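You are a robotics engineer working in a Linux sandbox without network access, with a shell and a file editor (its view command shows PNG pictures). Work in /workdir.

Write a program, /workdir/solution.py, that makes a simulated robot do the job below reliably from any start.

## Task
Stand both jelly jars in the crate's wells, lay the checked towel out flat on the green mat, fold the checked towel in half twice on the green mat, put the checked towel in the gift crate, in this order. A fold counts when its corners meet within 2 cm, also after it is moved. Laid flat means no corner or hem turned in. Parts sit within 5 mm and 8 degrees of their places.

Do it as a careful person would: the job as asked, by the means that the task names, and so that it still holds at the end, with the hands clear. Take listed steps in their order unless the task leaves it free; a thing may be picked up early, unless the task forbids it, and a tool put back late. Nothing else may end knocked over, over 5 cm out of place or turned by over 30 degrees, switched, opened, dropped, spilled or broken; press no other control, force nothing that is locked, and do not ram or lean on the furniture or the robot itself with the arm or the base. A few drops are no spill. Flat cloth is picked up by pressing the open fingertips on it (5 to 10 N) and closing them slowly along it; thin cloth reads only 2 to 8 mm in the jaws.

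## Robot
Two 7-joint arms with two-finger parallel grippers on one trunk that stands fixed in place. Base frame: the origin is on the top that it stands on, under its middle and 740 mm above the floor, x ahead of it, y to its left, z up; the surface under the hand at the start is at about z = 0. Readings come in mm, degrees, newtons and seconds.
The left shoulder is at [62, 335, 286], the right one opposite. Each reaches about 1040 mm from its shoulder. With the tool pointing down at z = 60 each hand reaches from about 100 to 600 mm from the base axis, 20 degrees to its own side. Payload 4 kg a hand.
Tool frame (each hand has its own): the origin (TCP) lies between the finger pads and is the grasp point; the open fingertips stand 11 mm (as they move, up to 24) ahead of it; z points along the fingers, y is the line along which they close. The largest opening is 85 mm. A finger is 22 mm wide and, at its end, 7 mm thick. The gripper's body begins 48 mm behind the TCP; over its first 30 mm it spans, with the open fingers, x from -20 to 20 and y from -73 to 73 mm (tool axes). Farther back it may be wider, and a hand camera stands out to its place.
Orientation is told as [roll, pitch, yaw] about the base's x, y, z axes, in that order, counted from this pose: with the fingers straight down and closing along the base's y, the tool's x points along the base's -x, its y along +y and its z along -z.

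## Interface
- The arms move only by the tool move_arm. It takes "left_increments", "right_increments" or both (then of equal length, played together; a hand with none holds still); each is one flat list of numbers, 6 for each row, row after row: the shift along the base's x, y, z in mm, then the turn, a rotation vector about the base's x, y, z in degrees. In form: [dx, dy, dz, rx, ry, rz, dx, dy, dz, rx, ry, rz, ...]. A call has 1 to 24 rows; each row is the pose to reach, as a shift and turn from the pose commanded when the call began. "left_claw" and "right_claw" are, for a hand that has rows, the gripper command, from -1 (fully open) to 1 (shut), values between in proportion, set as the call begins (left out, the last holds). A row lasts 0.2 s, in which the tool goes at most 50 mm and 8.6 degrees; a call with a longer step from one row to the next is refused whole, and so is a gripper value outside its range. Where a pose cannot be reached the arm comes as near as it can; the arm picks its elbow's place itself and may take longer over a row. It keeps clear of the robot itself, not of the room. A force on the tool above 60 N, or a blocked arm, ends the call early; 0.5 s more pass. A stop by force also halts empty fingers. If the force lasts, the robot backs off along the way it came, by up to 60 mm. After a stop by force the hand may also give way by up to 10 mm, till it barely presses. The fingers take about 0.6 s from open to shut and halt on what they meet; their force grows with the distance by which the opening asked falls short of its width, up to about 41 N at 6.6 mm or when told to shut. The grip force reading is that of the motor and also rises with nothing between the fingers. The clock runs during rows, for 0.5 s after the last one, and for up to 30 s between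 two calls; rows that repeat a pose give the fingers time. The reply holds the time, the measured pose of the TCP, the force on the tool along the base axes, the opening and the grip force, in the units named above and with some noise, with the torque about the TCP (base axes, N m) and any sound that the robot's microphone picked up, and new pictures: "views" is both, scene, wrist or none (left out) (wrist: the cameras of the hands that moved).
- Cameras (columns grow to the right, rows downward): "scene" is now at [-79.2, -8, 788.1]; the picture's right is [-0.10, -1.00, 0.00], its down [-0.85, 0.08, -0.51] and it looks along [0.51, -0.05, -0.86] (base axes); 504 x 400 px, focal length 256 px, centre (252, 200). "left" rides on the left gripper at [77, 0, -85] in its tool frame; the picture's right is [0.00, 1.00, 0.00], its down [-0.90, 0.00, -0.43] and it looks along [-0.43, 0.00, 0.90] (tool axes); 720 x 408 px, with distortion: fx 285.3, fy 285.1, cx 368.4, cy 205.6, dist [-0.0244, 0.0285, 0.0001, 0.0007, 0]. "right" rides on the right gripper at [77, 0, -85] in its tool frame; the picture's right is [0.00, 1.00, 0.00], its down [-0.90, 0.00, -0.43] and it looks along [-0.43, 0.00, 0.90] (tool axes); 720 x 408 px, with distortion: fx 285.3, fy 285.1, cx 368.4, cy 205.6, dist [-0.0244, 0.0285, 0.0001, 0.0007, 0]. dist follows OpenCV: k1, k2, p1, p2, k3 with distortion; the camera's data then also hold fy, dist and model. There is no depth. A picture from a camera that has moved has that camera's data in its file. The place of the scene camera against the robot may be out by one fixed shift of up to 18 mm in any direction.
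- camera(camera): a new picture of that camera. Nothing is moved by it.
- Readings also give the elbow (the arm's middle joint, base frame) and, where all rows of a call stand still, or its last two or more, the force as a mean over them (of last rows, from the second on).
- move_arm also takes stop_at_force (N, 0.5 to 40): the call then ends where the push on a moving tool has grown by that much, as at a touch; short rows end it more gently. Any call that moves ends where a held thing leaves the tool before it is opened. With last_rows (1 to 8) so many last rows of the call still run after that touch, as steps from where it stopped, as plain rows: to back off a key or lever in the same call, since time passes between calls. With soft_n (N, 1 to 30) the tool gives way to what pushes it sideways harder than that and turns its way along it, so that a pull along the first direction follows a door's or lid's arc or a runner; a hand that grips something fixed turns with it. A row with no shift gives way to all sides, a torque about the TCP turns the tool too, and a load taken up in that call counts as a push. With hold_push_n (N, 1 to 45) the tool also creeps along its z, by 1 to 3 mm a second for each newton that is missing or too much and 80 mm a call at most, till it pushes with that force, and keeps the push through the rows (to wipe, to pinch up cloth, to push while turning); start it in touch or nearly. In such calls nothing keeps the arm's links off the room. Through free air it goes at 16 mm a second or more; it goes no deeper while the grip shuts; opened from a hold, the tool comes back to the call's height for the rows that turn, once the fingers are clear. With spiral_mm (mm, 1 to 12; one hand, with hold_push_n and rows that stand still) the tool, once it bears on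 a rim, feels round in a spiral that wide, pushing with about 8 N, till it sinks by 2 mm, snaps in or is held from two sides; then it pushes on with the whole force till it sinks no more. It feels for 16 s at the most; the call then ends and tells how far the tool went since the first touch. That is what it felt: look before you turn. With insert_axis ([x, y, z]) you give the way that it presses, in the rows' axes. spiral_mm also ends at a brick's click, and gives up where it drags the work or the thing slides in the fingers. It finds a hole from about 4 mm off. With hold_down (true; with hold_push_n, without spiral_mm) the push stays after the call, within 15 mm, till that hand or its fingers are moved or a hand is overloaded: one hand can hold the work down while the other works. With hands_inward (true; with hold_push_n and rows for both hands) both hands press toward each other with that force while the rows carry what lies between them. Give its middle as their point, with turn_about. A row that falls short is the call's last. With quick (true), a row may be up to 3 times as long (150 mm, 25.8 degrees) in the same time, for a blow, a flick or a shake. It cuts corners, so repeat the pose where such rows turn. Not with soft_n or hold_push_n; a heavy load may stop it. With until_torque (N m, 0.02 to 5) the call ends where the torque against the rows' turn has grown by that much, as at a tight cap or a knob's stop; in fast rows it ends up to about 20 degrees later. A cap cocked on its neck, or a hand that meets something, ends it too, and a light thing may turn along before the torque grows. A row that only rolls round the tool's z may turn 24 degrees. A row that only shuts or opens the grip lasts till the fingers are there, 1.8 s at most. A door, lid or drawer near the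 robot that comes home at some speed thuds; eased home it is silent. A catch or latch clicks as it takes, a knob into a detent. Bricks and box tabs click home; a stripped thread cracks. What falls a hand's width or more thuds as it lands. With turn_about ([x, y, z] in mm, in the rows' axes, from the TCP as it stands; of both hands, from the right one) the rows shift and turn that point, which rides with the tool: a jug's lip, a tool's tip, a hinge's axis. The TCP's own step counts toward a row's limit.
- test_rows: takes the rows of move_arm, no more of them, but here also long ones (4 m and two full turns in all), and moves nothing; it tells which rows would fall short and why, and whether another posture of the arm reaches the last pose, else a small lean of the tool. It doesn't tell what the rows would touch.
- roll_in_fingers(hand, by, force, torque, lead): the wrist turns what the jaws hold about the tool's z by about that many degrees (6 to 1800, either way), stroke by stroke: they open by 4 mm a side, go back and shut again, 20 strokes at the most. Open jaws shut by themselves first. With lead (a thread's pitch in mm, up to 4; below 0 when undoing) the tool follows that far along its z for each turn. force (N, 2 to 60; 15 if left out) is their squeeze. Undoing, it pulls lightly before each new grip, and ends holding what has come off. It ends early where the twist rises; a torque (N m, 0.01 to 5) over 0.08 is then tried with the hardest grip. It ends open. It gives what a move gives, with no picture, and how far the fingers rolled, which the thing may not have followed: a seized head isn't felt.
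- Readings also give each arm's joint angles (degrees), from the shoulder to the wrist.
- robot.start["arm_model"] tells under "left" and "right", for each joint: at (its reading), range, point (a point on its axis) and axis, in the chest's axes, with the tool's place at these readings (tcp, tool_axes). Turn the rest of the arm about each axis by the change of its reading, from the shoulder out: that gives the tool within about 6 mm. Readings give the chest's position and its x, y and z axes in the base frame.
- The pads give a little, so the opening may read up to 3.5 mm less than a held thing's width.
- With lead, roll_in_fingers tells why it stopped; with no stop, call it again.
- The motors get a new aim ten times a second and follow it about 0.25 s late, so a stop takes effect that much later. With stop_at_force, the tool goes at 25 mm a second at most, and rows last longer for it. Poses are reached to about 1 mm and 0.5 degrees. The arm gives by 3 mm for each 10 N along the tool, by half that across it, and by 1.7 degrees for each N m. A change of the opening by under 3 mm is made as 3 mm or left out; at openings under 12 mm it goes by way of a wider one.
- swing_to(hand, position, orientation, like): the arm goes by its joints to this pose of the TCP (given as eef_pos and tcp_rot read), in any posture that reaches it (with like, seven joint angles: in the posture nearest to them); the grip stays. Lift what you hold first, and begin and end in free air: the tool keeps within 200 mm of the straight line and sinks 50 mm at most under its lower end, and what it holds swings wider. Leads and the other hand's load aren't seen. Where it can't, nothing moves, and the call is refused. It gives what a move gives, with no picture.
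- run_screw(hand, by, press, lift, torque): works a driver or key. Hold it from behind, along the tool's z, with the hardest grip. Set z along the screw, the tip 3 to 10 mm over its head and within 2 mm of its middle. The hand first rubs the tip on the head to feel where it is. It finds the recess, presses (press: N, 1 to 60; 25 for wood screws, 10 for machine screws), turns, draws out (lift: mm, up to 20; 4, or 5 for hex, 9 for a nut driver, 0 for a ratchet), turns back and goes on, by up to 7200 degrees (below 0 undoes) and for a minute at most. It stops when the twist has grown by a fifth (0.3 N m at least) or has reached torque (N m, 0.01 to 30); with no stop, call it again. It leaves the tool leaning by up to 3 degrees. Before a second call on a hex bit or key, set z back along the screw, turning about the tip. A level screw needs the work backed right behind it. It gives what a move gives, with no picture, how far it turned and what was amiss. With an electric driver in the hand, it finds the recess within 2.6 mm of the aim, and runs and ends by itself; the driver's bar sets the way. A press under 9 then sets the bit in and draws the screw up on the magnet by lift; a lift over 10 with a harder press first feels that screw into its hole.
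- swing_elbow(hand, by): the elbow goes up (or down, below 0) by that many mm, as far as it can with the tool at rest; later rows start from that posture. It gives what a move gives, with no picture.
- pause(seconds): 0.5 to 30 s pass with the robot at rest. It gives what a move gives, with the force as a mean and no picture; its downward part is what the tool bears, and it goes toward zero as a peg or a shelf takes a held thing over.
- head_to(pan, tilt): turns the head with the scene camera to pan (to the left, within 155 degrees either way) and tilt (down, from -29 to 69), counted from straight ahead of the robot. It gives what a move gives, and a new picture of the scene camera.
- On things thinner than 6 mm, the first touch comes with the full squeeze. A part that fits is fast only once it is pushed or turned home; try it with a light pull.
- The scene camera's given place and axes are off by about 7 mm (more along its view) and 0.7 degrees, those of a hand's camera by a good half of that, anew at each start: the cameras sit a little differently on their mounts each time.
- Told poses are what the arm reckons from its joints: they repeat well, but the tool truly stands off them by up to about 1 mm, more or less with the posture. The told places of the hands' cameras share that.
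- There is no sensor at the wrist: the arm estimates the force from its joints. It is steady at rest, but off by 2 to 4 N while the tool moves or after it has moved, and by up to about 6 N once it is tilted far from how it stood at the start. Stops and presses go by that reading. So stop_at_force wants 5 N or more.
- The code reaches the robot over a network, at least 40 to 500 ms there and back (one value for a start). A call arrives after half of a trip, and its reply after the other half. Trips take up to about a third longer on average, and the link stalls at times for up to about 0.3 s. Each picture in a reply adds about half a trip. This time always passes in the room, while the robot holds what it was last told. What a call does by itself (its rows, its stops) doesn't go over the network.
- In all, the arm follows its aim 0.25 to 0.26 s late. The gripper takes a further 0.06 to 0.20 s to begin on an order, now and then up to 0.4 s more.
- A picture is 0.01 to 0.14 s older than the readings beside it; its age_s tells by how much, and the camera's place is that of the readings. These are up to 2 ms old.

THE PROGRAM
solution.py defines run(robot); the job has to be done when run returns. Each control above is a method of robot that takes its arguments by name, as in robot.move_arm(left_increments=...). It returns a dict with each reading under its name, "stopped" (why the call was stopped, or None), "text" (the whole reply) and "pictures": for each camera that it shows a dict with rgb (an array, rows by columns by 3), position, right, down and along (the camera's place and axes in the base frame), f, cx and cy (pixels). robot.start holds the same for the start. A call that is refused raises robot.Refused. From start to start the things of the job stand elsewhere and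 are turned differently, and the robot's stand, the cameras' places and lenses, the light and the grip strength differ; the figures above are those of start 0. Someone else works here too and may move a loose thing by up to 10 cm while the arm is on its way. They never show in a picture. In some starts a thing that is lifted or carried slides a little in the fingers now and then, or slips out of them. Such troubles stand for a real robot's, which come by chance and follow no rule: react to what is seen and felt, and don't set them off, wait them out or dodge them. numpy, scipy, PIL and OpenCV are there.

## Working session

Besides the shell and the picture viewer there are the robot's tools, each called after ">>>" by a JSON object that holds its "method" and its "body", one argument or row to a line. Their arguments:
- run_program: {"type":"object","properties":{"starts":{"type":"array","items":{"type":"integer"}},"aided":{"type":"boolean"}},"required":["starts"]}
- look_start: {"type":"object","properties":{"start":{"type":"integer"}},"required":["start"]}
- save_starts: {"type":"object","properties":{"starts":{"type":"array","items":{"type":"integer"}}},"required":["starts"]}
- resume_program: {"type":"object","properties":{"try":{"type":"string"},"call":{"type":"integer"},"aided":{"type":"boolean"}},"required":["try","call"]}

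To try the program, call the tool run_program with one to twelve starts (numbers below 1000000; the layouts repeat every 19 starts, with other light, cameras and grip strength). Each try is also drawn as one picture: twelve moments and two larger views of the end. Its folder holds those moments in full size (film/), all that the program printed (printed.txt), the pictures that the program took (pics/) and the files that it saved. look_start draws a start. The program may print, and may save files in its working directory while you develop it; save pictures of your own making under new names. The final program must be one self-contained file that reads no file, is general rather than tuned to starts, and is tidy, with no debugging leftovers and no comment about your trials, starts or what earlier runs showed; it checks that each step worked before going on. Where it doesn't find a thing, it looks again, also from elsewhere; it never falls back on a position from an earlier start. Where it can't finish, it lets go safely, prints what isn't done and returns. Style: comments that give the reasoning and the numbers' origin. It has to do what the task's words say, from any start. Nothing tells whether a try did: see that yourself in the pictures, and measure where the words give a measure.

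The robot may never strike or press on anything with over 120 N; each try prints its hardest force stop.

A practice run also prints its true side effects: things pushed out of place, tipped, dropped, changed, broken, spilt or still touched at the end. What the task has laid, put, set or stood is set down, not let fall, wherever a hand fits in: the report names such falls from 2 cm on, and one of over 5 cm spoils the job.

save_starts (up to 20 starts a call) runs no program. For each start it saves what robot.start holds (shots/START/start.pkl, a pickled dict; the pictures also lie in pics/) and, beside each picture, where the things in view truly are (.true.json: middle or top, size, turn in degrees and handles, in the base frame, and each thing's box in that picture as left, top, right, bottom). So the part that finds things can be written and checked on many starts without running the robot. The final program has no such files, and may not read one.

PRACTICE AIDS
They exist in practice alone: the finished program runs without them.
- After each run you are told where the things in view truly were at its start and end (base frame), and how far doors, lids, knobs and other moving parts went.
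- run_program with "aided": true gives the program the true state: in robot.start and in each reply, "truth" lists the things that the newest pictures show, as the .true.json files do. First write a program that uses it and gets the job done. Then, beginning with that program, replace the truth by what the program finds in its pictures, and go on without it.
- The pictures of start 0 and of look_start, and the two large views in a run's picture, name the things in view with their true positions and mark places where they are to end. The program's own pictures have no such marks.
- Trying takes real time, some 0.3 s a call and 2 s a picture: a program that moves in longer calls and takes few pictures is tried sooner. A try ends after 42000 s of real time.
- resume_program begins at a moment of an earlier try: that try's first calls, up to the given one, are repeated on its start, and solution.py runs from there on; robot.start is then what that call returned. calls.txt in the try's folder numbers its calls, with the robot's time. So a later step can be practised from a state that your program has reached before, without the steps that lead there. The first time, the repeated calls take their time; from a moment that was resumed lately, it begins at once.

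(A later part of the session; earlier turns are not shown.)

```bash
cd /workdir; cat src/40_bench.py src/60_cloth.py
```

```text
# ---------------------------------------------------------------- looking around

class Bench:
    """What is known of the table: the poses of mat and crate and the cameras' errors."""

    def __init__(self, arms):
        self.arms = arms
        self.mounts = {hand: np.zeros(6) for hand in HANDS}
        self.boxes, self.edge = {}, None

    @property
    def mat(self):
        return self.boxes[MAT]

    @property
    def crate(self):
        return self.boxes[CRATE]

    def view(self, camera):
        return View(self.arms.reading["pictures"][camera], camera, self.mounts.get(camera, np.zeros(6)))

    def look(self, poses):
        arms, openings = self.arms, dict.fromkeys(poses, OPEN)
        if not arms.try_move(arms.over(poses), openings, rest=1, views="wrist"):
            self.park()
            arms.move(arms.over(poses), openings, rest=1, views="wrist")
        return {hand: self.view(hand) for hand in poses}

    def parked(self, hand):
        """A pose high over the hand's own side, out of the other one's way and sight."""
        y = self.mat[1] + 130 if MAT in self.boxes else 0
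        return hand_pose((420, y + 290 * SIDE[hand]), 260, 90 * SIDE[hand])

    def aside(self):
        """A pose of the left hand that leaves the crate to the right one."""
        return hand_pose(self.crate[:2] + (130, 340), 300, 90)

    def park(self):
        for hand in HANDS:
            self.arms.swing(hand, self.parked(hand))

    def search(self, hand):
        """Views of a hand's half of the table from ever new places."""
        other, = set(HANDS) - {hand}
        for x, y in ((330, 280), (540, 280), (540, 40), (330, 40), (330, 480), (520, 480)):
            eye = camera_pose((x, y * SIDE[hand]), 430, 90 * SIDE[hand], 10)
            yield self.look({hand: eye, other: self.parked(other)})[hand]

    def find(self, kind, views, hand):
        """Take a box's pose from the first view in which its outline fits, looking on if need be."""
        for view in itertools.chain(views, self.search(hand)):
            if kind in self.boxes and self.refit(kind, self.boxes[kind], view):
                return
            if self.refit(kind, find_box(view, kind), view):
                return
        raise Setback("the mat or the crate is nowhere to be seen")

    def refit(self, kind, guess, view):
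        # Outline points are 8 mm apart, so this asks for 10 cm of edge in each direction.
        fresh = {kind: guess}
        if guess is None or fit_boxes([view], fresh)[kind] < 12:
            return False
        self.boxes.update(fresh)
        return True

    def survey(self):
        """Find mat and crate, then see each from the opposite side to correct the cameras."""
        self.park()
        views = self.look({hand: camera_pose((390, 270 * SIDE[hand]), 470, 0, 22) for hand in HANDS})
        self.find(MAT, [views["right"], views["left"]], "right")
        self.find(CRATE, [views["left"], views["right"]], "left")
        again = self.look({"left": camera_pose(self.crate[:2] + (150, 10), 380, 180, 8),
                           "right": camera_pose(self.mat[:2] + (170, -60), 380, -180, 8)})
        fitting = fit_boxes([*views.values(), *again.values()], self.boxes, self.mounts)
        self.find_edge([again["right"], views["right"]])
        note("survey", list(fitting.values()), self.mat, self.crate, self.mounts, self.edge)

    def find_edge(self, views):
        """Where, across the mat, the table ends on the right: its grey gives way to the brown floor."""
        guess = -MAT.size[1] / 2 - 48
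        points = placed(self.mat, [(x, guess) for x in range(0, 190, 8)])
        outward = np.tile(heading(self.mat[2] - 90), (len(points), 1))
        for view in itertools.chain(views, self.search("right")):
            shift, good = find_steps(view, (-1, 0, 1), points, outward, 0, 36, 0.1)
            if good.sum() > 10 and np.subtract(*np.percentile(shift[good], (75, 25))) < 3:
                self.edge = guess - np.median(shift[good])
                return
        raise Setback("the table's edge is nowhere to be seen")

    def look_at_crate(self):
        """A view of the crate, which is found anew in it, as it may have been moved."""
        eye = camera_pose(placed(self.crate, (150, 60)), 420, 180, 12)
        view = self.look({"left": eye, "right": self.parked("right")})["left"]
        self.find(CRATE, [view], "left")
        return view

    def clear_of_crate(self, pose):
        """Whether fingertips, gripper body and camera stay off the crate and its jars."""
        tcp, axes = tool_frame(pose)
        hull = [(0, y, FINGER) for y in (-30, 30)] + [(0, y, -48) for y in (-73, 73)]
        hull += [(CAMERA[0] + 15, y, CAMERA[2] + 15) for y in (-45, 0, 45)]
        points = tcp + np.array(hull) @ axes.T
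        local = local_to(self.crate, points[:, :2])
        on_crate = (np.abs(local) < CRATE.size / 2 + 18).all(1) & (points[:, 2] < CRATE.height + 12)
        on_jar = (dist(local[:, None], WELLS).min(1) < JAR_RADIUS + 25) & (points[:, 2] < JAR_HEIGHT + 20)
        return not (on_crate | on_jar).any()

    def framing(self, hand, points):
        """The lowest camera pose that shows the points between the picture's top and the fingers."""
        options = []
        for turn, pitch in itertools.product((0, 90, 180), (26, 20, 12, 4, -4)):
            yaw = turn * SIDE[hand]
            local = local_to(np.array([0, 0, yaw]), points)
            low, high = local.min(0), local.max(0)
            top, bottom = np.tan(np.radians(np.array([-34, 6.5]) + CAMERA_TILT - pitch))
            height = max((high - low)[0] / (bottom - top), (high - low)[1] / 2.1, 340)
            place = placed(np.array([0, 0, yaw]), (low[0] - top * height, (low + high)[1] / 2))
            pose = camera_pose(place, height, yaw, pitch)
            cost = height + 0.4 * abs(yaw - self.arms.pose(hand)[3]) + 1.5 * (26 - pitch)
            cramped = wrist_offset(hand, pose)[0] < 80 or not in_reach(hand, pose)
            options.append((cost + 1000 * cramped, len(options), pose))
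        for _, _, pose in sorted(options):
            if self.arms.can_follow(self.arms.over({hand: pose, "left": self.parked("left")})):
                return pose
        raise Setback("no camera can be brought over the towel")

    def towel_in(self, view, centre, z):
        """The crate's wood and the floor beside the table have much the towel's colour."""
        floor = np.r_[placed(self.mat, (0, self.edge - 500)), self.mat[2]], (2000, 1000)
        return Towel(view, centre, z, [(self.crate, CRATE.size + 24), floor])

    def look_at_towel(self, expected, z=3.0):
        """The towel, whole, where the points `expected` say or wherever else it lies."""
        elsewhere = self.search("right")
        for _ in range(8):
            if expected is None:
                view, centre = next(elsewhere, None), self.mat[:2] + (150, 0)
                if view is None:
                    break
            else:
                view = self.look({"right": self.framing("right", expected),
                                  "left": self.parked("left")})["right"]
                centre = np.mean(expected, 0)
            towel = self.towel_in(view, centre, z)
            if towel.area < 0.05 * TOWEL_LONG * TOWEL_SHORT:
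                expected = None
            elif towel.cut.any() or expected is None:
                beyond = towel.line - left_of(towel.tangent) * np.where(towel.cut, 70, 25)[:, None]
                expected = beyond
            else:
                self.park()
                return towel
        raise Setback("the towel is nowhere to be seen whole")


# ---------------------------------------------------------------- handling the towel

class Grip:
    """A pinch: the fingers come down `opening` apart round `centre`, in line with
    `inward`. The outer finger does the travelling, so that the rest of the towel
    stays as it lies, and the pinch ends where the inner finger came down."""

    def __init__(self, centre, inward, opening, slide=None):
        self.centre, self.inward, self.opening = centre, unit(inward), opening
        self.slide = opening / 2 if slide is None else slide
        self.point = centre + self.inward * self.slide

    def yaws(self, hand, turn=0):
        """The yaws that close along this grip and leave the wrist room to turn."""
        yaws = wrapped(bearing(self.inward) + np.array([-90, 90]), 130 * SIDE[hand])
        return [yaw for yaw in yaws
                if all(-12 <= angle * SIDE[hand] <= 285 for angle in (yaw, yaw + turn))]


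def corner_grip(corner, along, across, kind):
    a, c, angle, opening, slide = kind
    along, across = unit(along), unit(across)
    x, y = heading(angle)
    return Grip(corner + a * along + c * across, x * along + y * across, opening, slide)


def tip_grip(tip, other):
    if tip.quality < 0.3:
        return Grip(tip.point + 34 * tip.inward, tip.inward, 48, 0)
    along, across = sorted(tip.hems, key=lambda hem: -hem @ (other.point - tip.point))
    return corner_grip(tip.point + max(tip.gap - 5, 0) * tip.inward, along, across, V["grip"])


def touching(pose, by=0.0):
    """The pose with the fingers' lower edge `by` mm over the mat."""
    return shifted(pose, z=MAT.height + by + 11 * np.sin(np.radians(np.hypot(*pose[4:]))))


def near_hem(mat):
    """Where the near hem is to lie along the mat: far enough out for the right hand
    to work beside its own arm's foot, near enough for the far hem to be on the mat."""
    return max(-125.0, 118 - mat[0])


class Lay:
    """The plan for lifting the towel by two tips and laying it out.

    It is laid further out than its place on the mat, where both hands can get
    at any part of it, and from where it can be slid home."""

    def __init__(self, bench, towel, tips):
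        self.mat = bench.mat
        left, right = tips["left"], tips["right"]
        self.grips = {"left": tip_grip(left, right), "right": tip_grip(right, left)}
        chord = self.grips["right"].point - self.grips["left"].point
        self.span = np.linalg.norm(chord)
        self.turn = wrapped(self.mat[2] - 90 - bearing(chord))
        self.inset = np.mean([abs((self.grips[h].point - tips[h].point) @ left_of(unit(chord)))
                              for h in HANDS])
        length = dist(left.point, right.point)
        corners = [p.quality > 0.3 and p.hem_towards(q) is not None for p, q in ((left, right), (right, left))]
        self.drop = TOWEL_SHORT if length > TOWEL_SHORT + 35 else TOWEL_LONG
        side = TOWEL_LONG + TOWEL_SHORT - self.drop
        whole = all(corners) and length > TOWEL_SHORT - 35
        self.widest = min(self.span + side - length + 20 if whole else TOWEL_LONG, TOWEL_LONG)
        self.leftmost = 200 if corners[0] else 165
        # Laid with the body trailing on the side where it lay, the held hem ends
        # the same way up as it was pinched, and unfolds when the fingers open.
        middle = (left.point + right.point) / 2
        ahead = (towel.plan.xy[towel.mask].mean(0) - middle) @ left_of(chord) > 0
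        hemmed = any(corners) or towel.hem_between(left.point, right.point) > 0.4 * length
        self.way = -1 if ahead and hemmed else 1
        self.finishing = whole and self.drop == TOWEL_SHORT and self.way > 0

    def options(self):
        """Pairs of pinch poses, the least awkward first."""
        options = []
        for yaws in itertools.product(*(self.grips[hand].yaws(hand, self.turn) for hand in HANDS)):
            poses = {hand: level_pose(hand, self.grips[hand].centre, 0, yaw)
                     for hand, yaw in zip(HANDS, yaws)}
            self.yaws = {hand: yaw + self.turn for hand, yaw in zip(HANDS, yaws)}
            ends = self.ends(self.span + 20)
            every = [*poses.values(), *ends.values()]
            if any(pose is None for pose in every):
                continue
            if min(map(gap_between, (poses, self.pinched(poses), self.held(0, 0, self.span)))) > 10:
                cost = sum(np.hypot(*pose[4:]) + 0.1 * abs(abs(pose[3]) - 120) for pose in every)
                options.append((cost + 0.5 * abs(self.turn), poses))
        return options

    def pinched(self, poses):
        return {hand: shifted(pose, self.grips[hand].point - pose[:2]) for hand, pose in poses.items()}

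    def held(self, x, z, span, middle=None):
        """The hands' poses with the towel held across the mat, x from its middle."""
        if middle is None:
            middle = FOLD_MIDDLE if self.drop == TOWEL_SHORT else max(self.leftmost - span / 2, FOLD_MIDDLE)
        return {hand: hand_pose(placed(self.mat, (x, middle + SIDE[hand] * span / 2)), z, self.yaws[hand])
                for hand in HANDS}

    def near(self):
        """Where along the mat the near edge is to come to lie."""
        return (300 if self.drop == TOWEL_SHORT else 255) - self.mat[0]

    def stations(self):
        """Where along the mat the hands set out and where they end. They go further
        than the towel is long, so that its lower end is dragged straight."""
        if self.way < 0:
            return min(self.near() + self.drop + 100, 690 - self.mat[0]), self.near() + self.inset
        return 175 - self.mat[0], self.near() + self.drop - self.inset

    def hanging(self):
        return self.drop - self.inset + 35

    def lifting(self, poses):
        """Up, then over to the start, turning as one rigid pair."""
        goal = self.held(self.stations()[0], self.hanging(), self.span, FOLD_MIDDLE)
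        start, end = (np.mean([pair[hand][:2] for hand in HANDS], 0) for pair in (poses, goal))
        paths = {}
        for hand, pose in poses.items():
            paths[hand] = [shifted(pose, z=60)]
            for part in (0.25, 0.5, 0.75, 1):
                pivot = np.r_[start + part * (end - start), part * self.turn]
                paths[hand].append(hand_pose(
                    placed(pivot, pose[:2] - start), 60 + np.sin(part * np.pi / 2) * (goal[hand][2] - 60),
                    pose[3] + part * self.turn, pose[4:] * (1 - part)))
        return paths

    def ends(self, span):
        return {hand: level_pose(hand, pose[:2], 0, pose[3])
                for hand, pose in self.held(self.stations()[1], 0, span).items()}

    def laying(self, span):
        """A shallow first leg sweeps the bottom hem back as it lands, then 45 degrees
        down lay the cloth without slack."""
        start, end = self.stations()
        paths = {}
        for hand, last in self.ends(span).items():
            if last is None:
                last = leaned_into_reach(hand, self.held(end, 0, span)[hand])
            legs = ((start, self.hanging()), (start + 0.3 * (end - start), self.hanging() - 75),
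                    (end - self.way * 25, 32))
            paths[hand] = [self.held(x, z, span)[hand] for x, z in legs]
            paths[hand][-1][4:] = last[4:]
            paths[hand] += [shifted(touching(last, 20), self.way * 6 * heading(self.mat[2])),
                            touching(last, 5)]
        return paths


class Cloth:
    """Spreads, folds and stows the towel."""

    def __init__(self, bench):
        self.bench, self.arms = bench, bench.arms
        self.tried = []

    def holds(self, hands):
        return all(self.arms.width(hand) > 1 for hand in hands)

    def pinch(self, grips, poses):
        """Press the open fingertips on the cloth, close them, and lift a little."""
        arms = self.arms
        arms.move(arms.over({hand: shifted(pose, z=70) for hand, pose in poses.items()}),
                  {hand: grip.opening for hand, grip in grips.items()})
        missing = list(grips)
        for deeper in (0, 7):
            arms.move({hand: [shifted(touching(poses[hand], 5), deeper * grips[hand].inward)]
                       for hand in missing}, {hand: grips[hand].opening for hand in missing}, step=35)
            arms.press(missing, PRESS)
            arms.move({hand: [shifted(arms.pose(hand), grips[hand].slide * grips[hand].inward)]
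                       for hand in missing}, step=10, hold_push_n=PRESS)
            arms.move(dict.fromkeys(missing, []), dict.fromkeys(missing, 0), rest=3, hold_push_n=PRESS)
            for _ in missing:
                # The call ends early if the cloth slips from one of the hands.
                if arms.try_move({hand: [shifted(arms.pose(hand), z=28)] for hand in missing}, step=15):
                    break
            missing = [hand for hand in grips if not self.holds([hand])]
            if not missing:
                return
        raise Setback("the fingers shut on nothing")

    def smooth_out(self, grips, turn):
        """Undo a pinch the way it was made: press down and open along the cloth."""
        arms = self.arms
        arms.move(dict.fromkeys(grips, []), rest=3, hold_push_n=PRESS - 2)
        arms.move({hand: [shifted(arms.pose(hand), placed(np.array([0, 0, turn]), -grip.slide * grip.inward))]
                   for hand, grip in grips.items()},
                  {hand: grip.opening + 6 for hand, grip in grips.items()}, step=10, rest=2,
                  hold_push_n=PRESS - 2)
        arms.move({hand: [shifted(arms.pose(hand), z=60)] for hand in grips}, step=30, views=DEV_VIEWS)

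    def choose_lay(self, towel, anew):
        """The most promising lay that the arms can follow, and the poses for its pinches. A
        lay leaves the held side across the mat, so to begin `anew` is to take a side along it."""
        options = []
        pairs = [(score, a, b) for score, a, b in ranked_pairs(towel) if not any(
            dist(np.sort([a.point, b.point], 0), failed).max() < 25 for failed in self.tried)]
        if anew:
            pairs = [(score, a, b) for score, a, b in pairs
                     if abs(unit(b.point - a.point) @ heading(self.bench.mat[2])) > 0.8] or pairs
        for score, a, b in pairs[:16]:
            for pair in ((a, b), (b, a)):
                lay = Lay(self.bench, towel, dict(zip(HANDS, pair)))
                options += [(0.6 * cost - score - 300 * lay.finishing, lay, poses, pair) for cost, poses in lay.options()
                            if all(map(self.bench.clear_of_crate, poses.values()))]
        for cost, lay, poses, (a, b) in sorted(options, key=lambda option: option[0])[:30]:
            lay.yaws = {hand: pose[3] + lay.turn for hand, pose in poses.items()}
            ok = self.arms.can_follow(joined(self.arms.over(poses), lay.lifting(lay.pinched(poses)), lay.laying(lay.span + 20)))
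            note("option", round(-cost), a.point.round(), round(a.quality, 1), b.point.round(), round(b.quality, 1), "turn", round(lay.turn), "way", str(lay.way) + "F" * int(lay.finishing),
                 "drop", lay.drop, "yaws", [round(p[3]) for p in poses.values()], ok)
            if ok:
                self.tried.append(np.sort([a.point, b.point], 0))
                return lay, poses
        return None, None

    def lay_out(self, towel, anew):
        """Lift the towel by the best two tips, pull it taut and lay it out. Returns
        points round the place where it should now lie."""
        arms = self.arms
        lay, poses = self.choose_lay(towel, anew)
        if lay is None:
            return self.drag_to_mat(towel)
        self.pinch(lay.grips, poses)
        now = {hand: arms.pose(hand) for hand in HANDS}
        lay.span = dist(now["left"][:2], now["right"][:2])
        arms.move(lay.lifting(now))
        apart = unit(arms.pose("left")[:2] - arms.pose("right")[:2]) * max(lay.widest - lay.span, 4) / 2
        arms.move({hand: [shifted(arms.pose(hand), SIDE[hand] * apart)] for hand in HANDS},
                  step=5, stop_at_force=TAUT, views=DEV_SCENE)
        if not self.holds(HANDS):
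            raise Setback("the towel slipped from the fingers")
        span = max(dist(arms.pose("left")[:2], arms.pose("right")[:2]) - 5, lay.span)
        note("span", lay.span, span, lay.widest)
        if span > TOWEL_SHORT + 20:
            lay.drop = min(lay.drop, TOWEL_SHORT)
        arms.move(lay.laying(span), step=35)
        self.smooth_out(lay.grips, lay.turn)
        self.tried.clear()
        sides = (-250, 260) if span > 300 else (-100 - span / 2, 260)
        return placed(lay.mat, [(lay.near() + x, y) for x in (-35, lay.drop + 20) for y in sides])

    def drag_to_mat(self, towel):
        """Where two hands cannot get at the towel, one draws it out over the mat."""
        arms, bench = self.arms, self.bench
        middle = towel.line.mean(0)
        for tip in sorted(towel.tips(), key=lambda tip: -dist(tip.point, middle) - 300 * tip.quality):
            grip = Grip(tip.point + 34 * tip.inward, tip.inward, 48, 0)
            if any(dist(tip.point, failed).max() < 25 for failed in self.tried):
                continue
            for hand in HANDS[::-1]:
                for yaw in grip.yaws(hand):
                    pose = level_pose(hand, grip.centre, 0, yaw)
                    if pose is None or not bench.clear_of_crate(pose):
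                        continue
                    if arms.can_follow(joined(arms.over({hand: pose}), self.trailing(hand, pose))):
                        self.tried.append(np.array([tip.point] * 2))
                        self.pinch({hand: grip}, {hand: pose})
                        return self.trail(hand)
        self.tried.clear()
        raise Setback("no part of the towel is in reach")

    def trailing(self, hand, pose):
        """The way of one hand that lays the towel down in a line along the middle of the mat."""
        y = self.bench.mat[1] + 60
        return {hand: [shifted(pose, z=max(pose[2], 300)), hand_pose((260, y), 420, pose[3]),
                       hand_pose((640, y), 30, pose[3])]}

    def trail(self, hand):
        arms = self.arms
        other, = set(HANDS) - {hand}
        arms.move(arms.over({other: self.bench.parked(other)}))
        arms.move(self.trailing(hand, arms.pose(hand)), step=35)
        arms.move({hand: []}, {hand: 45}, rest=2)
        return [(x, self.bench.mat[1] + y) for x in (200, 680) for y in (-120, 240)]

    def can_slide(self, towel):
        """Whether the towel is all but flat, with a good long hem facing the robot and room to go."""
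        right, _, _, left = local_to(self.bench.mat, towel.quad())
        good = [tip for tip in towel.tips() if tip.quality > 0.7]
        return (towel.area > 0.86 * TOWEL_LONG * TOWEL_SHORT and abs(dist(left, right) - TOWEL_LONG) < 20
                and abs(bearing(left - right) - 90) < 15 and abs(left[1] + right[1]) / 2 < 70
                and near_hem(self.bench.mat) + 60 < min(left[0], right[0]) and max(left[0], right[0]) < 130
                and all(any(dist(tip.point, corner) < 15 for tip in good) for corner in towel.quad()[[0, 3]]))

    def slide_home(self, towel):
        """A pinch leaves the hem that it held tucked under. Fingertips pressed on the opposite hem
        slide the towel to its place, which rolls the tuck out, and they leave no mark themselves."""
        arms, mat = self.arms, self.bench.mat
        right, _, _, left = towel.quad()
        start = np.r_[(left + right) / 2, bearing(left - right) - 90]
        goal = np.r_[placed(mat, (near_hem(mat), FOLD_MIDDLE)), mat[2]]
        spots = {hand: (30, SIDE[hand] * (dist(left, right) / 2 - 38)) for hand in HANDS}
        ends = level_pair({hand: placed(goal, spots[hand]) for hand in HANDS}, 0,
                          {hand: 40 * SIDE[hand] for hand in HANDS})
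        poses = {hand: hand_pose(placed(start, spots[hand]), 0, end[3], end[4:]) for hand, end in ends.items()}
        arms.move(arms.over({hand: shifted(pose, z=70) for hand, pose in poses.items()}), dict.fromkeys(HANDS, 20))
        arms.move({hand: [touching(pose, 5)] for hand, pose in poses.items()}, step=35)
        # What a hand reads before it touches is missing from its press. It gives 0.3 mm a newton.
        deeper = {hand: 0.5 + 0.3 * np.clip(arms.force(hand), 0, 5) for hand in HANDS}
        arms.press(HANDS, PRESS + 1)
        arms.move({hand: [shifted(end, z=arms.pose(hand)[2] - deeper[hand])] for hand, end in ends.items()},
                  step=10, views=DEV_VIEWS)
        arms.move({hand: [shifted(arms.pose(hand), z=60)] for hand in HANDS}, step=30)
        return placed(goal, [(x, y) for x in (-30, TOWEL_SHORT + 25) for y in (-250, 250)])

    def misfit(self, towel, size):
        """How far the outline is from a rectangle of this size that lies along the
        mat's sides: the worst error of a side, and the most that a corner lacks."""
        corners = towel.quad()
        sides = dist(corners, np.roll(corners, -1, 0))
        lacking = [dist(towel.line, corner).min() for corner in corners]
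        note("quad", corners.round().tolist(), "sides", sides, "lacking", np.array(lacking),
             "area", round(towel.area / size[0] / size[1], 3))
        return np.abs(sides - np.tile(size, 2)).max(), max(lacking)

    def lies_flat(self, towel):
        sides, corner = self.misfit(towel, (TOWEL_SHORT, TOWEL_LONG))
        on_mat = (np.abs(local_to(self.bench.mat, towel.quad())) < MAT.size / 2 + 2).all()
        if sides > 12 or corner > 12.5 or not on_mat or towel.hemmed() < 0.95:
            return False
        # A ripple takes the checks along with the corner; a turned-in corner falls short of them.
        gaps = [dist(towel.line, towel.top_corner(k, towel.first_stripes(k))).min() for k in range(4)]
        note("gaps", np.array(gaps))
        return max(gaps) < 11.5

    def spread(self, expected):
        """Lay the towel out until it is flat on the mat. A fold that runs straight down
        from the hands can survive any number of lays, so without progress another side is taken."""
        best, idle = 0, 0
        for _ in range(V["lays"]):
            towel = self.bench.look_at_towel(expected)
            note("towel", towel)
            if self.lies_flat(towel):
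                return towel
            best, idle = (towel.area, 0) if towel.area > 1.03 * best else (best, idle + 1)
            try:
                if self.can_slide(towel):
                    expected = self.slide_home(towel)
                else:
                    anew = idle >= 3
                    if anew: note("anew")
                    best = 0 if anew else best
                    expected = self.lay_out(towel, anew)
            except Setback as setback:
                print("Trying the towel again:", setback)
                expected, best = self.let_go() or towel.line, 0
        raise Setback("the towel does not lie flat")

    def let_go(self):
        """Lay down whatever cloth is held, away from the table's edges, open, and rise."""
        arms, expected = self.arms, None
        poses = {hand: arms.pose(hand) for hand in HANDS if 1 < arms.width(hand) < 15}
        try:
            if len(poses) == 1 and min(pose[2] for pose in poses.values()) > 60:
                expected = self.trail(*poses)
            elif poses and min(pose[2] for pose in poses.values()) > 60:
                arms.move(joined(carried(poses, np.array([520, self.bench.mat[1] + FOLD_MIDDLE]), 0, 30)), step=35)
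        except (Setback, arms.robot.Refused) as setback:
            print("Letting go here:", setback)
        if poses:
            arms.try_move(dict.fromkeys(poses, []), dict.fromkeys(poses, 45), rest=2)
        arms.try_move({hand: [shifted(arms.pose(hand), z=max(arms.pose(hand)[2], TRAVEL))] for hand in HANDS})
        self.bench.park()
        return expected
```

```bash
cd /workdir; cat src/10_view.py src/15_kinds.py src/50_jars.py; cat dev/build.sh dev/hook.py dev/w0.py dev/var.py dev/b4.py dev/w8.py
```

```text
# ---------------------------------------------------------------- pictures

def unit(v):
    v = np.asarray(v, float)
    return v / (np.linalg.norm(v, axis=-1, keepdims=True) + 1e-12)


def heading(degrees):
    return np.array([np.cos(np.radians(degrees)), np.sin(np.radians(degrees))])


def bearing(v):
    return np.degrees(np.arctan2(v[1], v[0]))


def left_of(v):
    return np.asarray(v)[..., ::-1] * [-1, 1]


def dist(a, b):
    return np.linalg.norm(np.subtract(a, b), axis=-1)


def at_height(xy, z):
    xy = np.asarray(xy, float)
    return np.concatenate([xy, np.broadcast_to(z, xy.shape[:-1])[..., None]], -1)


def placed(pose, local):
    """Table points from points in the frame of a thing at pose (x, y, turn)."""
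    along = heading(pose[2])
    return pose[:2] + np.asarray(local, float) @ [along, left_of(along)]


def local_to(pose, xy):
    along = heading(pose[2])
    return (np.asarray(xy, float) - pose[:2]) @ np.array([along, left_of(along)]).T


def wrapped(degrees, middle=0):
    return (degrees - middle + 180) % 360 - 180 + middle


def disc(radius):
    return cv2.getStructuringElement(cv2.MORPH_ELLIPSE, (2 * int(radius) + 1,) * 2)


def blur(image, sigma):
    return cv2.GaussianBlur(np.asarray(image, np.float32), (0, 0), sigma)


class View:
    """A picture and its camera. Colours are compared as logarithms of channel
    ratios, which shadows and exposure leave alone."""

    def __init__(self, picture, camera, mount=np.zeros(6)):
        self.camera = camera
        self.told_place = np.array(picture["position"], float)
        self.told_axes = np.array([picture[k] for k in ("right", "down", "along")], float)
        self.focal = np.array([picture["f"], picture.get("fy", picture["f"])])
        self.centre = np.array([picture["cx"], picture["cy"]])
        self.lens = list(picture.get("dist", [0.0] * 5))
        self.rgb = np.asarray(picture["rgb"], np.float32)
        self.clear = np.ones(self.rgb.shape[:2], np.float32)
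        if camera != "scene":
            for finger in FINGER_SHADOWS:
                cv2.fillPoly(self.clear, [finger], 0.0)
        self.set_mount(mount)

    def set_mount(self, mount):
        """Correct the told pose by a shift (mm) and turn (degrees) in camera axes."""
        self.place = self.told_place + mount[:3] @ self.told_axes
        self.axes = Rotation.from_rotvec(mount[3:], degrees=True).as_matrix() @ self.told_axes

    def pixels(self, points):
        ray = (points - self.place) @ self.axes.T
        x, y = np.moveaxis(ray[..., :2] / np.maximum(ray[..., 2:], 1.0), -1, 0)
        k1, k2, p1, p2, k3 = self.lens
        r = np.minimum(x * x + y * y, 4.0)
        radial = 1 + r * (k1 + r * (k2 + r * k3))
        return self.centre + self.focal * np.stack(
            [x * radial + 2 * p1 * x * y + p2 * (r + 2 * x * x),
             y * radial + 2 * p2 * x * y + p1 * (r + 2 * y * y)], -1)

    def sample(self, points):
        """The colours at a 2-D array of base points, and which of them are in sight."""
        uv = self.pixels(points).astype(np.float32)
        rgb = cv2.remap(self.rgb, uv, None, cv2.INTER_LINEAR, borderMode=cv2.BORDER_REPLICATE)
        return rgb, cv2.remap(self.clear, uv, None, cv2.INTER_LINEAR) > 0.99


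def log_ratio(rgb, over, under):
    # The offset keeps the grain of dark pixels from looking like colour.
    return np.log((rgb[..., over] + 6) / (rgb[..., under] + 6))


def share(rgb, mix):
    """A mix of the channels relative to the brightness."""
    return rgb @ np.float32(mix) / (rgb.mean(-1) + 6)


class Plan:
    """A view redrawn as seen from straight above on the plane at height z;
    columns run along x and rows along y."""

    def __init__(self, view, low, high, z, step):
        self.low, self.step = np.array(low, float), step
        xs, ys = (np.arange(a, b, step) for a, b in zip(low, high))
        self.xy = np.stack(np.meshgrid(xs, ys), -1)
        self.rgb, self.seen = view.sample(at_height(self.xy, z))

    def read(self, image, xy):
        index = (np.asarray(xy) - self.low) / self.step
        flat = ndimage.map_coordinates(np.asarray(image, np.float32),
                                       index.reshape(-1, 2).T[::-1], order=1)
        return flat.reshape(index.shape[:-1])

    def inside(self, pose, size):
        return (np.abs(local_to(pose, self.xy)) < np.asarray(size) / 2).all(-1)


# ---------------------------------------------------------------- mat, crate and jars

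def find_box(view, kind):
    """The rough pose of the mat or the crate: a patch of its size and colour
    with another colour all round it. None if there is none in the picture."""
    plan = Plan(view, *WORK_AREA, kind.height / 2, 5.0)
    tone = share(plan.rgb, kind.mix)
    vote = np.where(plan.seen, np.clip(tone / kind.contrast - 1, -1, 1), 0)
    reach = np.arange(-70, 71) * plan.step
    grid = np.stack(np.meshgrid(reach, reach), -1)
    best, pose = 0.8, None
    for turn in range(-45, 46, 5):
        out = np.abs(grid @ np.array([heading(turn), left_of(heading(turn))]).T) - kind.size / 2
        patch, border = out.max(-1) < 0, np.abs(out.max(-1) - 20) < 12
        score = cv2.filter2D(vote, -1, patch / patch.sum() - border / border.sum(),
                             borderType=cv2.BORDER_CONSTANT)
        if score.max() > best:
            best, pose = score.max(), np.r_[plan.xy.reshape(-1, 2)[score.argmax()], turn]
    return pose


def box_outline(kind):
    """Points along a box's upper outer edge in its own frame, and their outward normals."""
    points, normals = [], []
    for normal in np.array([[1.0, 0], [0, 1], [-1, 0], [0, -1]]):
        half = np.abs(left_of(normal)) @ kind.size / 2 - 12
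        run = np.arange(-half, half, 8.0)[:, None]
        points += list(normal * kind.size / 2 + run * left_of(normal))
        normals += [normal] * len(run)
    return np.array(points), np.array(normals)


def find_steps(view, mix, points, outward, z, reach, least):
    """How far along `outward` from each point a mix of the channels drops most
    steeply, and whether it drops there by the share `least` of the brightness."""
    offsets = np.arange(-reach - 4, reach + 4.1, 0.5)
    rgb, seen = view.sample(at_height(points[:, None] + offsets[:, None] * outward[:, None], z))
    level = ndimage.gaussian_filter1d(rgb @ np.float32(mix), 2, axis=1)
    drop = level[:, :-10] - level[:, 10:]
    # The centre of the slope, unlike its peak, stays put in a grainy picture.
    slope = np.maximum(-np.gradient(level, axis=1), 0) ** 2
    slope *= np.abs(np.arange(len(offsets)) - 5 - drop.argmax(1)[:, None]) <= 6
    good = seen.all(1) & (drop.max(1) > least * rgb.mean((1, 2)))
    return slope @ offsets / (slope.sum(1) + 1e-9), good


def fit_boxes(views, boxes, mounts=None):
    """Refine the poses in `boxes` (kind: pose) on their outlines in the views and,
    if `mounts` is given, the hand cameras' mounting errors with them: seen from
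    opposite sides, a mounting error shifts an outline in opposite directions.
    Returns for each box how many points fit to a pixel, in the direction that has fewer."""
    kinds, cameras = list(boxes), list(mounts or {})

    def unpack(x):
        for i, kind in enumerate(kinds):
            boxes[kind] = x[3 * i:3 * i + 3].copy()
        for camera, mount in zip(cameras, x[3 * len(kinds):].reshape(-1, 6)):
            mounts[camera] = mount.copy()
        for view in views:
            if view.camera in cameras:
                view.set_mount(mounts[view.camera])

    def misfits(x):
        unpack(x)
        return [((view.pixels(at_height(placed(boxes[kind], local), z)) - found) * across).sum(-1)
                for view, kind, local, z, found, across in edges]

    def residuals(x):
        # The cameras are told to within about 4 mm and 0.4 degrees.
        prior = x[3 * len(kinds):].reshape(-1, 6) / [3, 3, 5, 0.4, 0.4, 0.4]
        misfit = np.concatenate(misfits(x))
        return np.r_[misfit / (1 + (misfit / slack) ** 2) ** 0.35, prior.ravel()]

    x = np.concatenate([boxes[k] for k in kinds] + [mounts[c] for c in cameras])
    for reach, slack in ((22, 4.0), (8, 1.0), (4, 0.5)):
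        edges = []
        for view, kind in itertools.product(views, kinds):
            local, normals = box_outline(kind)
            points = placed(boxes[kind], local)
            outward = placed(boxes[kind], normals) - boxes[kind][:2]
            # Where the camera sees a wall from outside, the outline is that wall's foot.
            z = kind.height * (((view.place[:2] - points) * outward).sum(1) < 0)
            shift, good = find_steps(view, kind.mix, points, outward, z[:, None], reach, kind.contrast)
            found = points + shift[:, None] * outward
            uv = view.pixels(at_height(found, z))
            across = left_of(unit(view.pixels(at_height(found + left_of(outward), z)) - uv))
            edges.append((view, kind, local[good], z[good], uv[good], across[good]))
        if sum(len(edge[2]) for edge in edges) < 20:
            return dict.fromkeys(kinds, 0)
        x = least_squares(residuals, x, x_scale="jac", max_nfev=15).x
    fitting = {kind: np.zeros(2) for kind in kinds}
    for (_, kind, local, *_), misfit in zip(edges, misfits(x)):
        fitting[kind] += (np.abs(local[np.abs(misfit) < 1]) == kind.size / 2).sum(0)
    return {kind: counts.min() for kind, counts in fitting.items()}


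def find_lids(view, low, high, z):
    """The centres of the jar lids at height z: a white label in a gold ring. Glare
    can bleach part of the ring, and there the white ends at the lid's edge instead."""
    plan = Plan(view, low, high, z, 2.0)
    yellow = share(plan.rgb, (0.5, 0.5, -1))
    x, y = np.meshgrid(*[np.arange(-15, 16) * plan.step] * 2)
    radius, sector = np.hypot(x, y), (np.arctan2(y, x) / np.pi * 4) // 1 % 8
    gold = []
    for k in range(8):
        ring = (sector == k) & (radius > LABEL_RADIUS) & (radius < LID_RADIUS)
        label = (sector == k) & (np.abs(radius - LABEL_RADIUS + 6) < 3)
        gold.append(cv2.filter2D(yellow, -1, ring / ring.sum() - label / label.sum()))
    gold = np.sort(gold, 0)
    score = np.minimum(gold, 0.4).mean(0) * (gold[0] > -0.1)
    score *= cv2.erode(plan.seen.astype(np.uint8), disc(13))
    spokes = heading(np.arange(0, 360, 7.5)).T
    nudges = np.stack(np.meshgrid(*[np.arange(-6, 6.1, 0.25)] * 2), -1).reshape(-1, 1, 2)
    lids = []
    for centre in plan.xy[(score > 0.12) & (score == cv2.dilate(score, disc(15)))]:
        for _ in range(2):
            start = centre + (LABEL_RADIUS + 2) * spokes
            shift, good = find_steps(view, (-0.2, 0, 1), start, spokes, z, 5, 0.1)
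            radii = dist(start + shift[:, None] * spokes, centre + nudges)
            off = np.minimum(np.abs(radii - LABEL_RADIUS), np.abs(radii - LID_RADIUS) + 0.2)
            best = (np.minimum(off, 1.5) ** 2 * good).sum(1).argmin()
            centre = centre + nudges[best, 0]
        if (good & (off[best] < 1.2)).mean() > 0.65 and all(dist(centre, c) > 30 for c in lids):
            lids.append(centre)
    return lids


MAT = Box((390.0, 540.0), 2.0, (-0.6, 1, -0.4), 0.1)
CRATE = Box((347.0, 208.0), 40.0, (1, 0, -1), 0.3)
# ---------------------------------------------------------------- the jars

class Jars:
    """Stands the jars in the wells with the left hand."""

    def __init__(self, bench):
        self.bench, self.arms = bench, bench.arms

    def lids_in(self, view, z=JAR_HEIGHT):
        return find_lids(view, *WORK_AREA, z)

    def take_stock(self):
        """The numbers of the wells that have no jar in them, and the loose jars' places."""
        bench = self.bench
        first = bench.look_at_crate()
        wells = placed(bench.crate, WELLS)
        seated = self.lids_in(first, JAR_HEIGHT + CRATE_FLOOR)
        # A jar has 3 mm of play in its well; one that stands on the rim seems far further off.
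        empty = [i for i, well in enumerate(wells) if all(dist(well, lid) > 7 for lid in seated)]
        filled = np.delete(wells, empty, 0)
        loose = []
        for view in itertools.chain([first], bench.search("left") if empty else []):
            loose += [lid for lid in self.lids_in(view)
                      if all(dist(lid, known) > 30 for known in [*filled, *loose])]
            if len(loose) >= len(empty):
                break
        return empty, loose

    def stand_both(self):
        for _ in range(7):
            empty, loose = self.take_stock()
            if not empty:
                return
            if not loose:
                break
            wells = placed(self.bench.crate, WELLS)
            jar = min(loose, key=lambda place: dist(place, wells[empty[0]]))
            others = [p for p in loose if p is not jar] + list(np.delete(wells, empty, 0))
            try:
                self.pick(jar, others)
                self.seat(empty[0], others)
            except Setback as setback:
                print("Trying a jar again:", setback)
            self.let_go()
        raise Setback("a jar is not in its well")

    def grasp_pose(self, jar, others):
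        """The hand faces the shoulder unless that brings a finger close to another jar."""
        facing = 180 + bearing(jar - (62, 335))
        options = []
        for yaw in (facing + np.array([0, -30, 30, -60, 60, -90, 90])).clip(40, 250):
            pose = level_pose("left", jar, JAR_GRASP, yaw)
            fingers = jar + np.outer([-55, 55], left_of(heading(yaw)))
            room = min([dist(fingers, other).min() for other in others] + [JAR_RADIUS + 35])
            if pose is not None:
                # It is the pads, not the leaning fingers' tips, that go round the jar's axis.
                pose[:2] += jar - tool_frame(pose)[0][:2]
                options.append((np.hypot(*pose[4:]) / 4 - room, len(options), pose))
        if not options:
            raise Setback("a jar is out of reach")
        return min(options)[2]

    def pick(self, jar, others):
        """Come down over the jar by stages and look at each, as it may have been moved."""
        arms = self.arms
        # The open tips stand 12 mm short of the shut ones, so at `close` they are 16 mm over the lid.
        high, near, close = 260, 160, JAR_HEIGHT + 4
        height, dazzled = near, False
        for _ in range(9):
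            pose = shifted(self.grasp_pose(jar, others), z=height)
            arms.move({"left": [pose]} if height == close else arms.over({"left": pose}),
                      {"left": OPEN}, rest=1, views="wrist")
            lids = [lid for lid in self.lids_in(self.bench.view("left")) if dist(lid, jar) < 125
                    and all(dist(lid, other) > 25 for other in others)]
            if not lids:
                if height == high:
                    break
                # From close by, glare can hide the lid; the next look tells if it is still there.
                height, dazzled = (near, True) if height == close else (high, dazzled)
                continue
            lid = min(lids, key=lambda place: dist(place, jar))
            moved, jar = dist(lid, jar), lid
            if moved < 8 and (height == close or dazzled):
                return self.grasp(self.grasp_pose(jar, others))
            height = close if moved < 25 else near
        raise Setback("the jar is not where it was seen")

    def grasp(self, pose):
        self.arms.move({"left": [shifted(pose, z=JAR_HEIGHT + 2)]})
        if not self.arms.move({"left": [pose]}, stop_at_force=12):
            raise Setback("the fingers met something on the way down")
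        self.arms.move({"left": []}, {"left": 0}, rest=3)
        self.check_grip()

    def holds(self):
        return abs(self.arms.width("left") - 2 * JAR_RADIUS) < 7

    def check_grip(self):
        if not self.holds():
            raise Setback("the jar is not between the fingers")

    def seat(self, number, others):
        arms, bench = self.arms, self.bench
        start, width = arms.pose("left"), arms.width("left")
        well = placed(bench.crate, WELLS[number])
        way = np.linspace(start[:2], well, 40)
        crowded = any(dist(way, other).min() < 75 for other in others)
        clearance = (JAR_HEIGHT + CRATE_FLOOR if crowded else CRATE.height) + JAR_SLIDE

        def above(place, z):
            # The lean is kept, in the hand's own frame, so that the jar stays upright.
            turn = 180 + bench.crate[2] - start[3]
            pivot = np.array([0, 0, turn])
            grip = placed(pivot, start[:2] - tool_frame(start)[0][:2])
            return hand_pose(place + grip, start[2] + z, start[3] + turn, placed(pivot, start[4:]))

        arms.move({"left": [shifted(start, z=start[2] + clearance)]}, step=30)
        self.check_grip()
        arms.move({"left": [above(well, clearance)]}, step=25)
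        # The jaws centre the jar across the well, but along the fingers it may sit askew.
        for nudge in (0, -3.5, 3.5):
            self.check_grip()
            aim = well + nudge * heading(bench.crate[2])
            arms.move({"left": [above(aim, CRATE.height + JAR_SLIDE)]}, rest=1)
            arms.move({"left": [above(aim, CRATE_FLOOR - 8)]}, step=8, stop_at_force=8)
            # The jar is narrower at the top, so the jaws tell when it has slid down in them.
            slid = arms.width("left") < width - 1.5
            if arms.pose("left")[2] - start[2] < CRATE.height - (3 if slid else 17):
                return
            arms.move({"left": [above(aim, CRATE.height + JAR_SLIDE)]})
        arms.move({"left": [above(well, clearance), shifted(start, z=start[2] + clearance)]}, step=25)
        raise Setback("the jar does not go into its well")

    def let_go(self):
        """Stand a jar that is still held on whatever is below it, open, and rise."""
        arms = self.arms
        if self.holds() and arms.pose("left")[2] > JAR_GRASP + CRATE_FLOOR + 3:
            arms.try_move({"left": [shifted(arms.pose("left"), z=JAR_GRASP - 4)]}, step=8, stop_at_force=8)
        arms.try_move({"left": []}, {"left": 78}, rest=2)
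        arms.try_move({"left": [shifted(arms.pose("left"), z=TRAVEL)]})
#!/bin/bash
# build.sh [setup file]: with a setup file, a development build
cd /workdir
if [ -n "$1" ]; then cat src/*.py dev/draw.py dev/hook.py $1 > solution.py; else cat src/*.py > solution.py; fi
python3 -m py_compile solution.py && wc -l solution.py


# ================================================================ development only
import builtins, json, time, traceback
np.set_printoptions(precision=1, suppress=True, linewidth=250)
_LOG = open("log.txt", "w")
_S = {"n": 0, "truth": {}, "sum": [], "t": 0, "k": 0, "t0": time.time(), "cap": 1e9}
def _log(*a): builtins.print(*a, file=_LOG, flush=True)
def print(*a):
    _log("PRINT", *a); _S["sum"].append(" ".join(map(str, a))[:110])
def _truth_line():
    t = _S["truth"].get("checked towel")
    if not t: return ""
    c = np.array(t["own_corners"], float); d = dist(c[:, None], c)
    return f"open {t['lies_open']} top {t['top_z']} own {c.astype(int).tolist()} d03 {d[0,3]:.0f} d12 {d[1,2]:.0f} d01 {d[0,1]:.0f} d23 {d[2,3]:.0f} dmax {d.max():.0f}"
def note(*a):
    if a[0] == "towel":
        t = a[1]; tr = _S["truth"].get("checked towel", {}); _S["k"] += 1
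        im = draw(t, tr.get("own_corners", []))
        cv2.putText(im, f"{_S['n']} a{t.area/436/297:.2f} {tr.get('lies_open','')}", (100, 130), 0, .6, (0, 255, 255), 2)
        cv2.imwrite(f"t{_S['k']:02d}_{_S['n']:03d}.png", im)
        _log("TOWEL", _S["n"], f"area {t.area/436/297:.2f}", _truth_line())
        c = np.array(tr.get("own_corners", np.zeros((4, 3))), float); d = dist(c[:, None], c)
        _S["sum"].append(f"{t.area/436/297:.2f}" + (f"[{d[0,3]:.0f},{d[1,2]:.0f},{d[0,1]:.0f},{d[2,3]:.0f}]" if d[0, 3] + d[1, 2] < 150 and tr and _S["k"] > 1 else ""))
    else: _log("NOTE", *a)
class _Proxy:
    def __init__(s, robot):
        s.r, s.start, s.Refused = robot, robot.start, robot.Refused; s.arms = Arms(s); s.keep(robot.start)
    def keep(s, st):
        for t in st.get("truth") or []: _S["truth"][t["name"]] = t
    def __getattr__(s, name):
        def call(**k):
            import sys
            f = sys._getframe(1); names = []
            while f and len(names) < 4:
                names.append(f.f_code.co_name); f = f.f_back
            tag = ".".join([n for n in names if n not in ("move", "can_follow", "call", "run", "_run", "follow")][:2][::-1])
            if time.time() - _S["t0"] > _S["cap"]: raise KeyError("wall cap")
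            st = getattr(s.r, name)(**k); _S["n"] += 1
            if name == "test_rows":
                _log(_S["n"], "test", st["text"][:260]); return st
            s.keep(st)
            if "time" in st: s.arms.reading = st; _S["t"] = st["time"]
            opts = {a: (round(float(b), 2) if isinstance(b, float) else b) for a, b in k.items() if "increments" not in a and a != "views"}
            _log(_S["n"], tag, "t", _S["t"], opts or "", "STOP " + st["stopped"][:60] if st.get("stopped") else "",
                 *[f"{h[0]}:{s.arms.pose(h)} F{st[h+'_contact_force']} w{st[h+'_grip_width']} {np.round(st[h+'_torque'][:2], 2).tolist() if 'hold_push_n' in k else ''} q{np.array(st[h+'_joint angles'])[[0,1,2,4,6]].astype(int)}" for h in HANDS if h + "_increments" in k])
            for c, p in (st.get("pictures") or {}).items():
                cv2.imwrite(f"p{_S['n']:03d}_{tag.split('.')[-1]}_{c}.png", np.asarray(p["rgb"])[..., ::-1])
                json.dump({"cam": {a: np.array(b).tolist() for a, b in p.items() if a != "rgb"}, "truth": st.get("truth")},
                          open(f"p{_S['n']:03d}_{tag.split('.')[-1]}_{c}.json", "w"))
            if st.get("pictures") and st.get("truth") and any(w in tag for w in ("turn_", "at", "smooth_out", "slide", "stow", "fold", "carry", "probe", "hang", "shake", "straddle", "release", "page", "scoop", "press")): _log("      ", _truth_line())
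            return st
        return call
STARTS={(569,264):0,(537,324):1,(558,366):2,(414,348):3,(558,291):4,(276,435):5,(602,305):6,(473,343):7,(602,107):8,(477,364):9,(503,331):10,(503,233):11,(502,411):12,(398,402):13,(352,363):14,(379,381):15,(236,285):16,(469,362):16,(262,369):17,(502,362):18}
def which(robot):
    for t in robot.start.get('truth') or []:
        if 'jar' in t['name'] and tuple(int(v) for v in t['centre'][:2]) in STARTS: return STARTS[tuple(int(v) for v in t['centre'][:2])]
_run = run
def run(robot):
    t0 = time.time()
    try:
        setup(which(robot))
        _run(_Proxy(robot))
    except Exception:
        _log(traceback.format_exc()); _S["sum"].append(traceback.format_exc()[-400:])
    builtins.print(" | ".join(_S["sum"]), f"| sim {_S['t']:.0f}s wall {time.time()-t0:.0f}s")
def resumed(mat, crate, left, right):
    def survey(self):
        self.boxes.update({MAT: np.array(mat), CRATE: np.array(crate)})
        self.mounts.update(left=np.array(left), right=np.array(right))
    Bench.survey = survey
    Jars.stand_both = lambda self: None
def resumed(mat, crate, left, right, edge=-298.5):
    def survey(self):
        self.boxes.update({MAT: np.array(mat), CRATE: np.array(crate)})
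        self.mounts.update(left=np.array(left), right=np.array(right)); self.edge = edge
    Bench.survey = survey
    Jars.stand_both = lambda self: None
def begin(robot, where=(25, 8), z=3.0):
    arms = Arms(robot); bench = Bench(arms); cloth = Cloth(bench); bench.survey()
    towel = bench.towel_in(bench.view("right"), placed(bench.mat, where), z); note("towel", towel)
    bench.park()
    return arms, bench, cloth, Folder(cloth, towel)
def setup(k):
    global DEV_VIEWS, DEV_SCENE
    DEV_VIEWS, DEV_SCENE = "wrist", "both"
    resumed([284.7,-270,0],[303,135.9,0],[-0.8,0.9,-3.3,0.2,-0.4,0],[-0.9,-0.2,5,-0.3,-0.1,-0.2])
def DEV_CHECK(limit):
    c = np.array(_S["truth"]["checked towel"]["own_corners"], float)
    if dist(c[:, None], c).max() > limit: raise Setback("corners apart")
def variant(n):
    import os
    for k in range(n):
        try:
            os.mkdir(f"/workdir/dev/lock/{k}"); _S["sum"].append(f"variant {k} at {time.strftime('%T')}"); _log("variant", k); return k
        except FileExistsError: pass
def setup(k):
    global DEV_VIEWS, DEV_SCENE
    DEV_VIEWS, DEV_SCENE = "wrist", None
    V["stow"] = k % 2; _S["cap"] = 3700
    _S["sum"].append(f"k{k} v{k % 2}")
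_stow = Folder.stow
def stow(self):
    _S["cap"] += 500
    _stow(self); c = np.array(_S["truth"]["checked towel"]["own_corners"], float); _S["sum"].append(f"END {dist(c[:, None], c).max():.0f}")
Folder.stow = stow
_reach = Folder.check_reach
def check_reach(self, *a):
    try: _reach(self, *a)
    except Setback: _S["sum"].append("REACH?")
Folder.check_reach = check_reach
def scoop(arms, rim, along, lift=4):
    way = [scoop_pose(rim - out * along, z, along, SCOOP_OPENING) for out, z in ((46, 10), (40, -26), (2.5, -36), (2.5, lift))]
    arms.move(arms.over({"right": way[0]}), {"right": SCOOP_OPENING})
    arms.move({"right": way[1:3]}, step=12, rest=1)
    arms.move({"right": way[3:]}, step=6, rest=1, views="wrist")
    for opening in np.linspace(SCOOP_OPENING, 0, 6)[1:]:
        arms.move({"right": [scoop_pose(rim - 2.5 * along, lift, along, opening)]}, {"right": opening},
                  rest=1 + 2 * (opening == 0), views=DEV_VIEWS if opening == 0 else None)
def nip(arms, bench, folder, bite=29):
    square = folder.towel
    near, far, _, _ = square.quad()
    inward = left_of(unit(far - near)); apex = square.inside_edge((near + far) / 2, inward, 0)
    note("apex", apex)
    pose = level_pair({"right": apex + bite * inward}, 0, {"right": bearing(inward) - 270})["right"]
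    grip = EdgeGrip(pose, inward, bite + 6, 4)
    arms.move(arms.over({"left": bench.aside(), "right": grip.pose(0, 70)}), {"right": grip.opening})
    arms.move({"right": [touching(grip.pose(0), 8)]}, step=35)
    arms.press(["right"], 6)
    for closed in (0.5, 1):
        arms.move({"right": [grip.pose(closed, arms.pose("right")[2])]}, {"right": grip.opening * (1 - closed)},
                  rest=1 + 2 * (closed == 1), hold_push_n=6)
    return pose, apex, inward
def stow2(arms, bench, folder, k):
    bite, over = 29, 33
    pose, apex, inward = nip(arms, bench, folder, bite)
    if k == 0:
        along = heading(bench.mat[2] + 90)
        rim = crossing((apex, along), (placed(bench.mat, (0, bench.edge)), heading(bench.mat[2])))
        start = shifted(arms.pose("right"), z=12)
        end = hand_pose(rim + (bite - over) * along, 12, bearing(along) - 270)
        folder.follow([{"right": [start, end]}], 16)
        arms.move({"right": [shifted(end, -14 * along)]}, {"right": 36}, rest=2, views="wrist")
        scoop(arms, rim, along)
        yaw = arms.pose("right")[3]
        up = [hand_pose(rim + on * along, z, yaw, lean * along) for on, z, lean in ((4, 40, -42), (50, 125, -20), (130, 195, 0), (160, 280, 0))]
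    else:
        folder.follow([{"right": [shifted(arms.pose("right"), z=27)]}], 15)
        up = [shifted(pose, on * inward, z) for on, z in PEEL]
    ahead = heading(bench.crate[2])
    down = [hand_pose(placed(bench.crate, (x, 0)), z, bench.crate[2] - 90, lean * ahead) for x, z, lean in
            ((-150, 280, 20), (-205, 255, 25), (-205, 214, 25), (-130, 200, 28), (-75, 165, 30), (-40, 115, 30), (-10, 70, 30), (34, 50, 30), (45, 22, 15))]
    folder.follow([{"right": up}], 20)
    folder.follow([{"right": down[:3]}], 22)
    folder.follow([{"right": down[3:7]}], 16)
    folder.follow([{"right": down[7:]}], 12)
    arms.move({"right": [shifted(arms.pose("right"), 8 * ahead)]}, {"right": 30}, rest=2)
    arms.move({"right": [shifted(arms.pose("right"), z=TRAVEL)]}, step=25, views="wrist")
def _run(robot):
    k = variant(4)
    arms, bench, cloth, folder = begin(robot, (95, 0), 10.0)
    bench.edge = -299.3
    stow2(arms, bench, folder, k)
```

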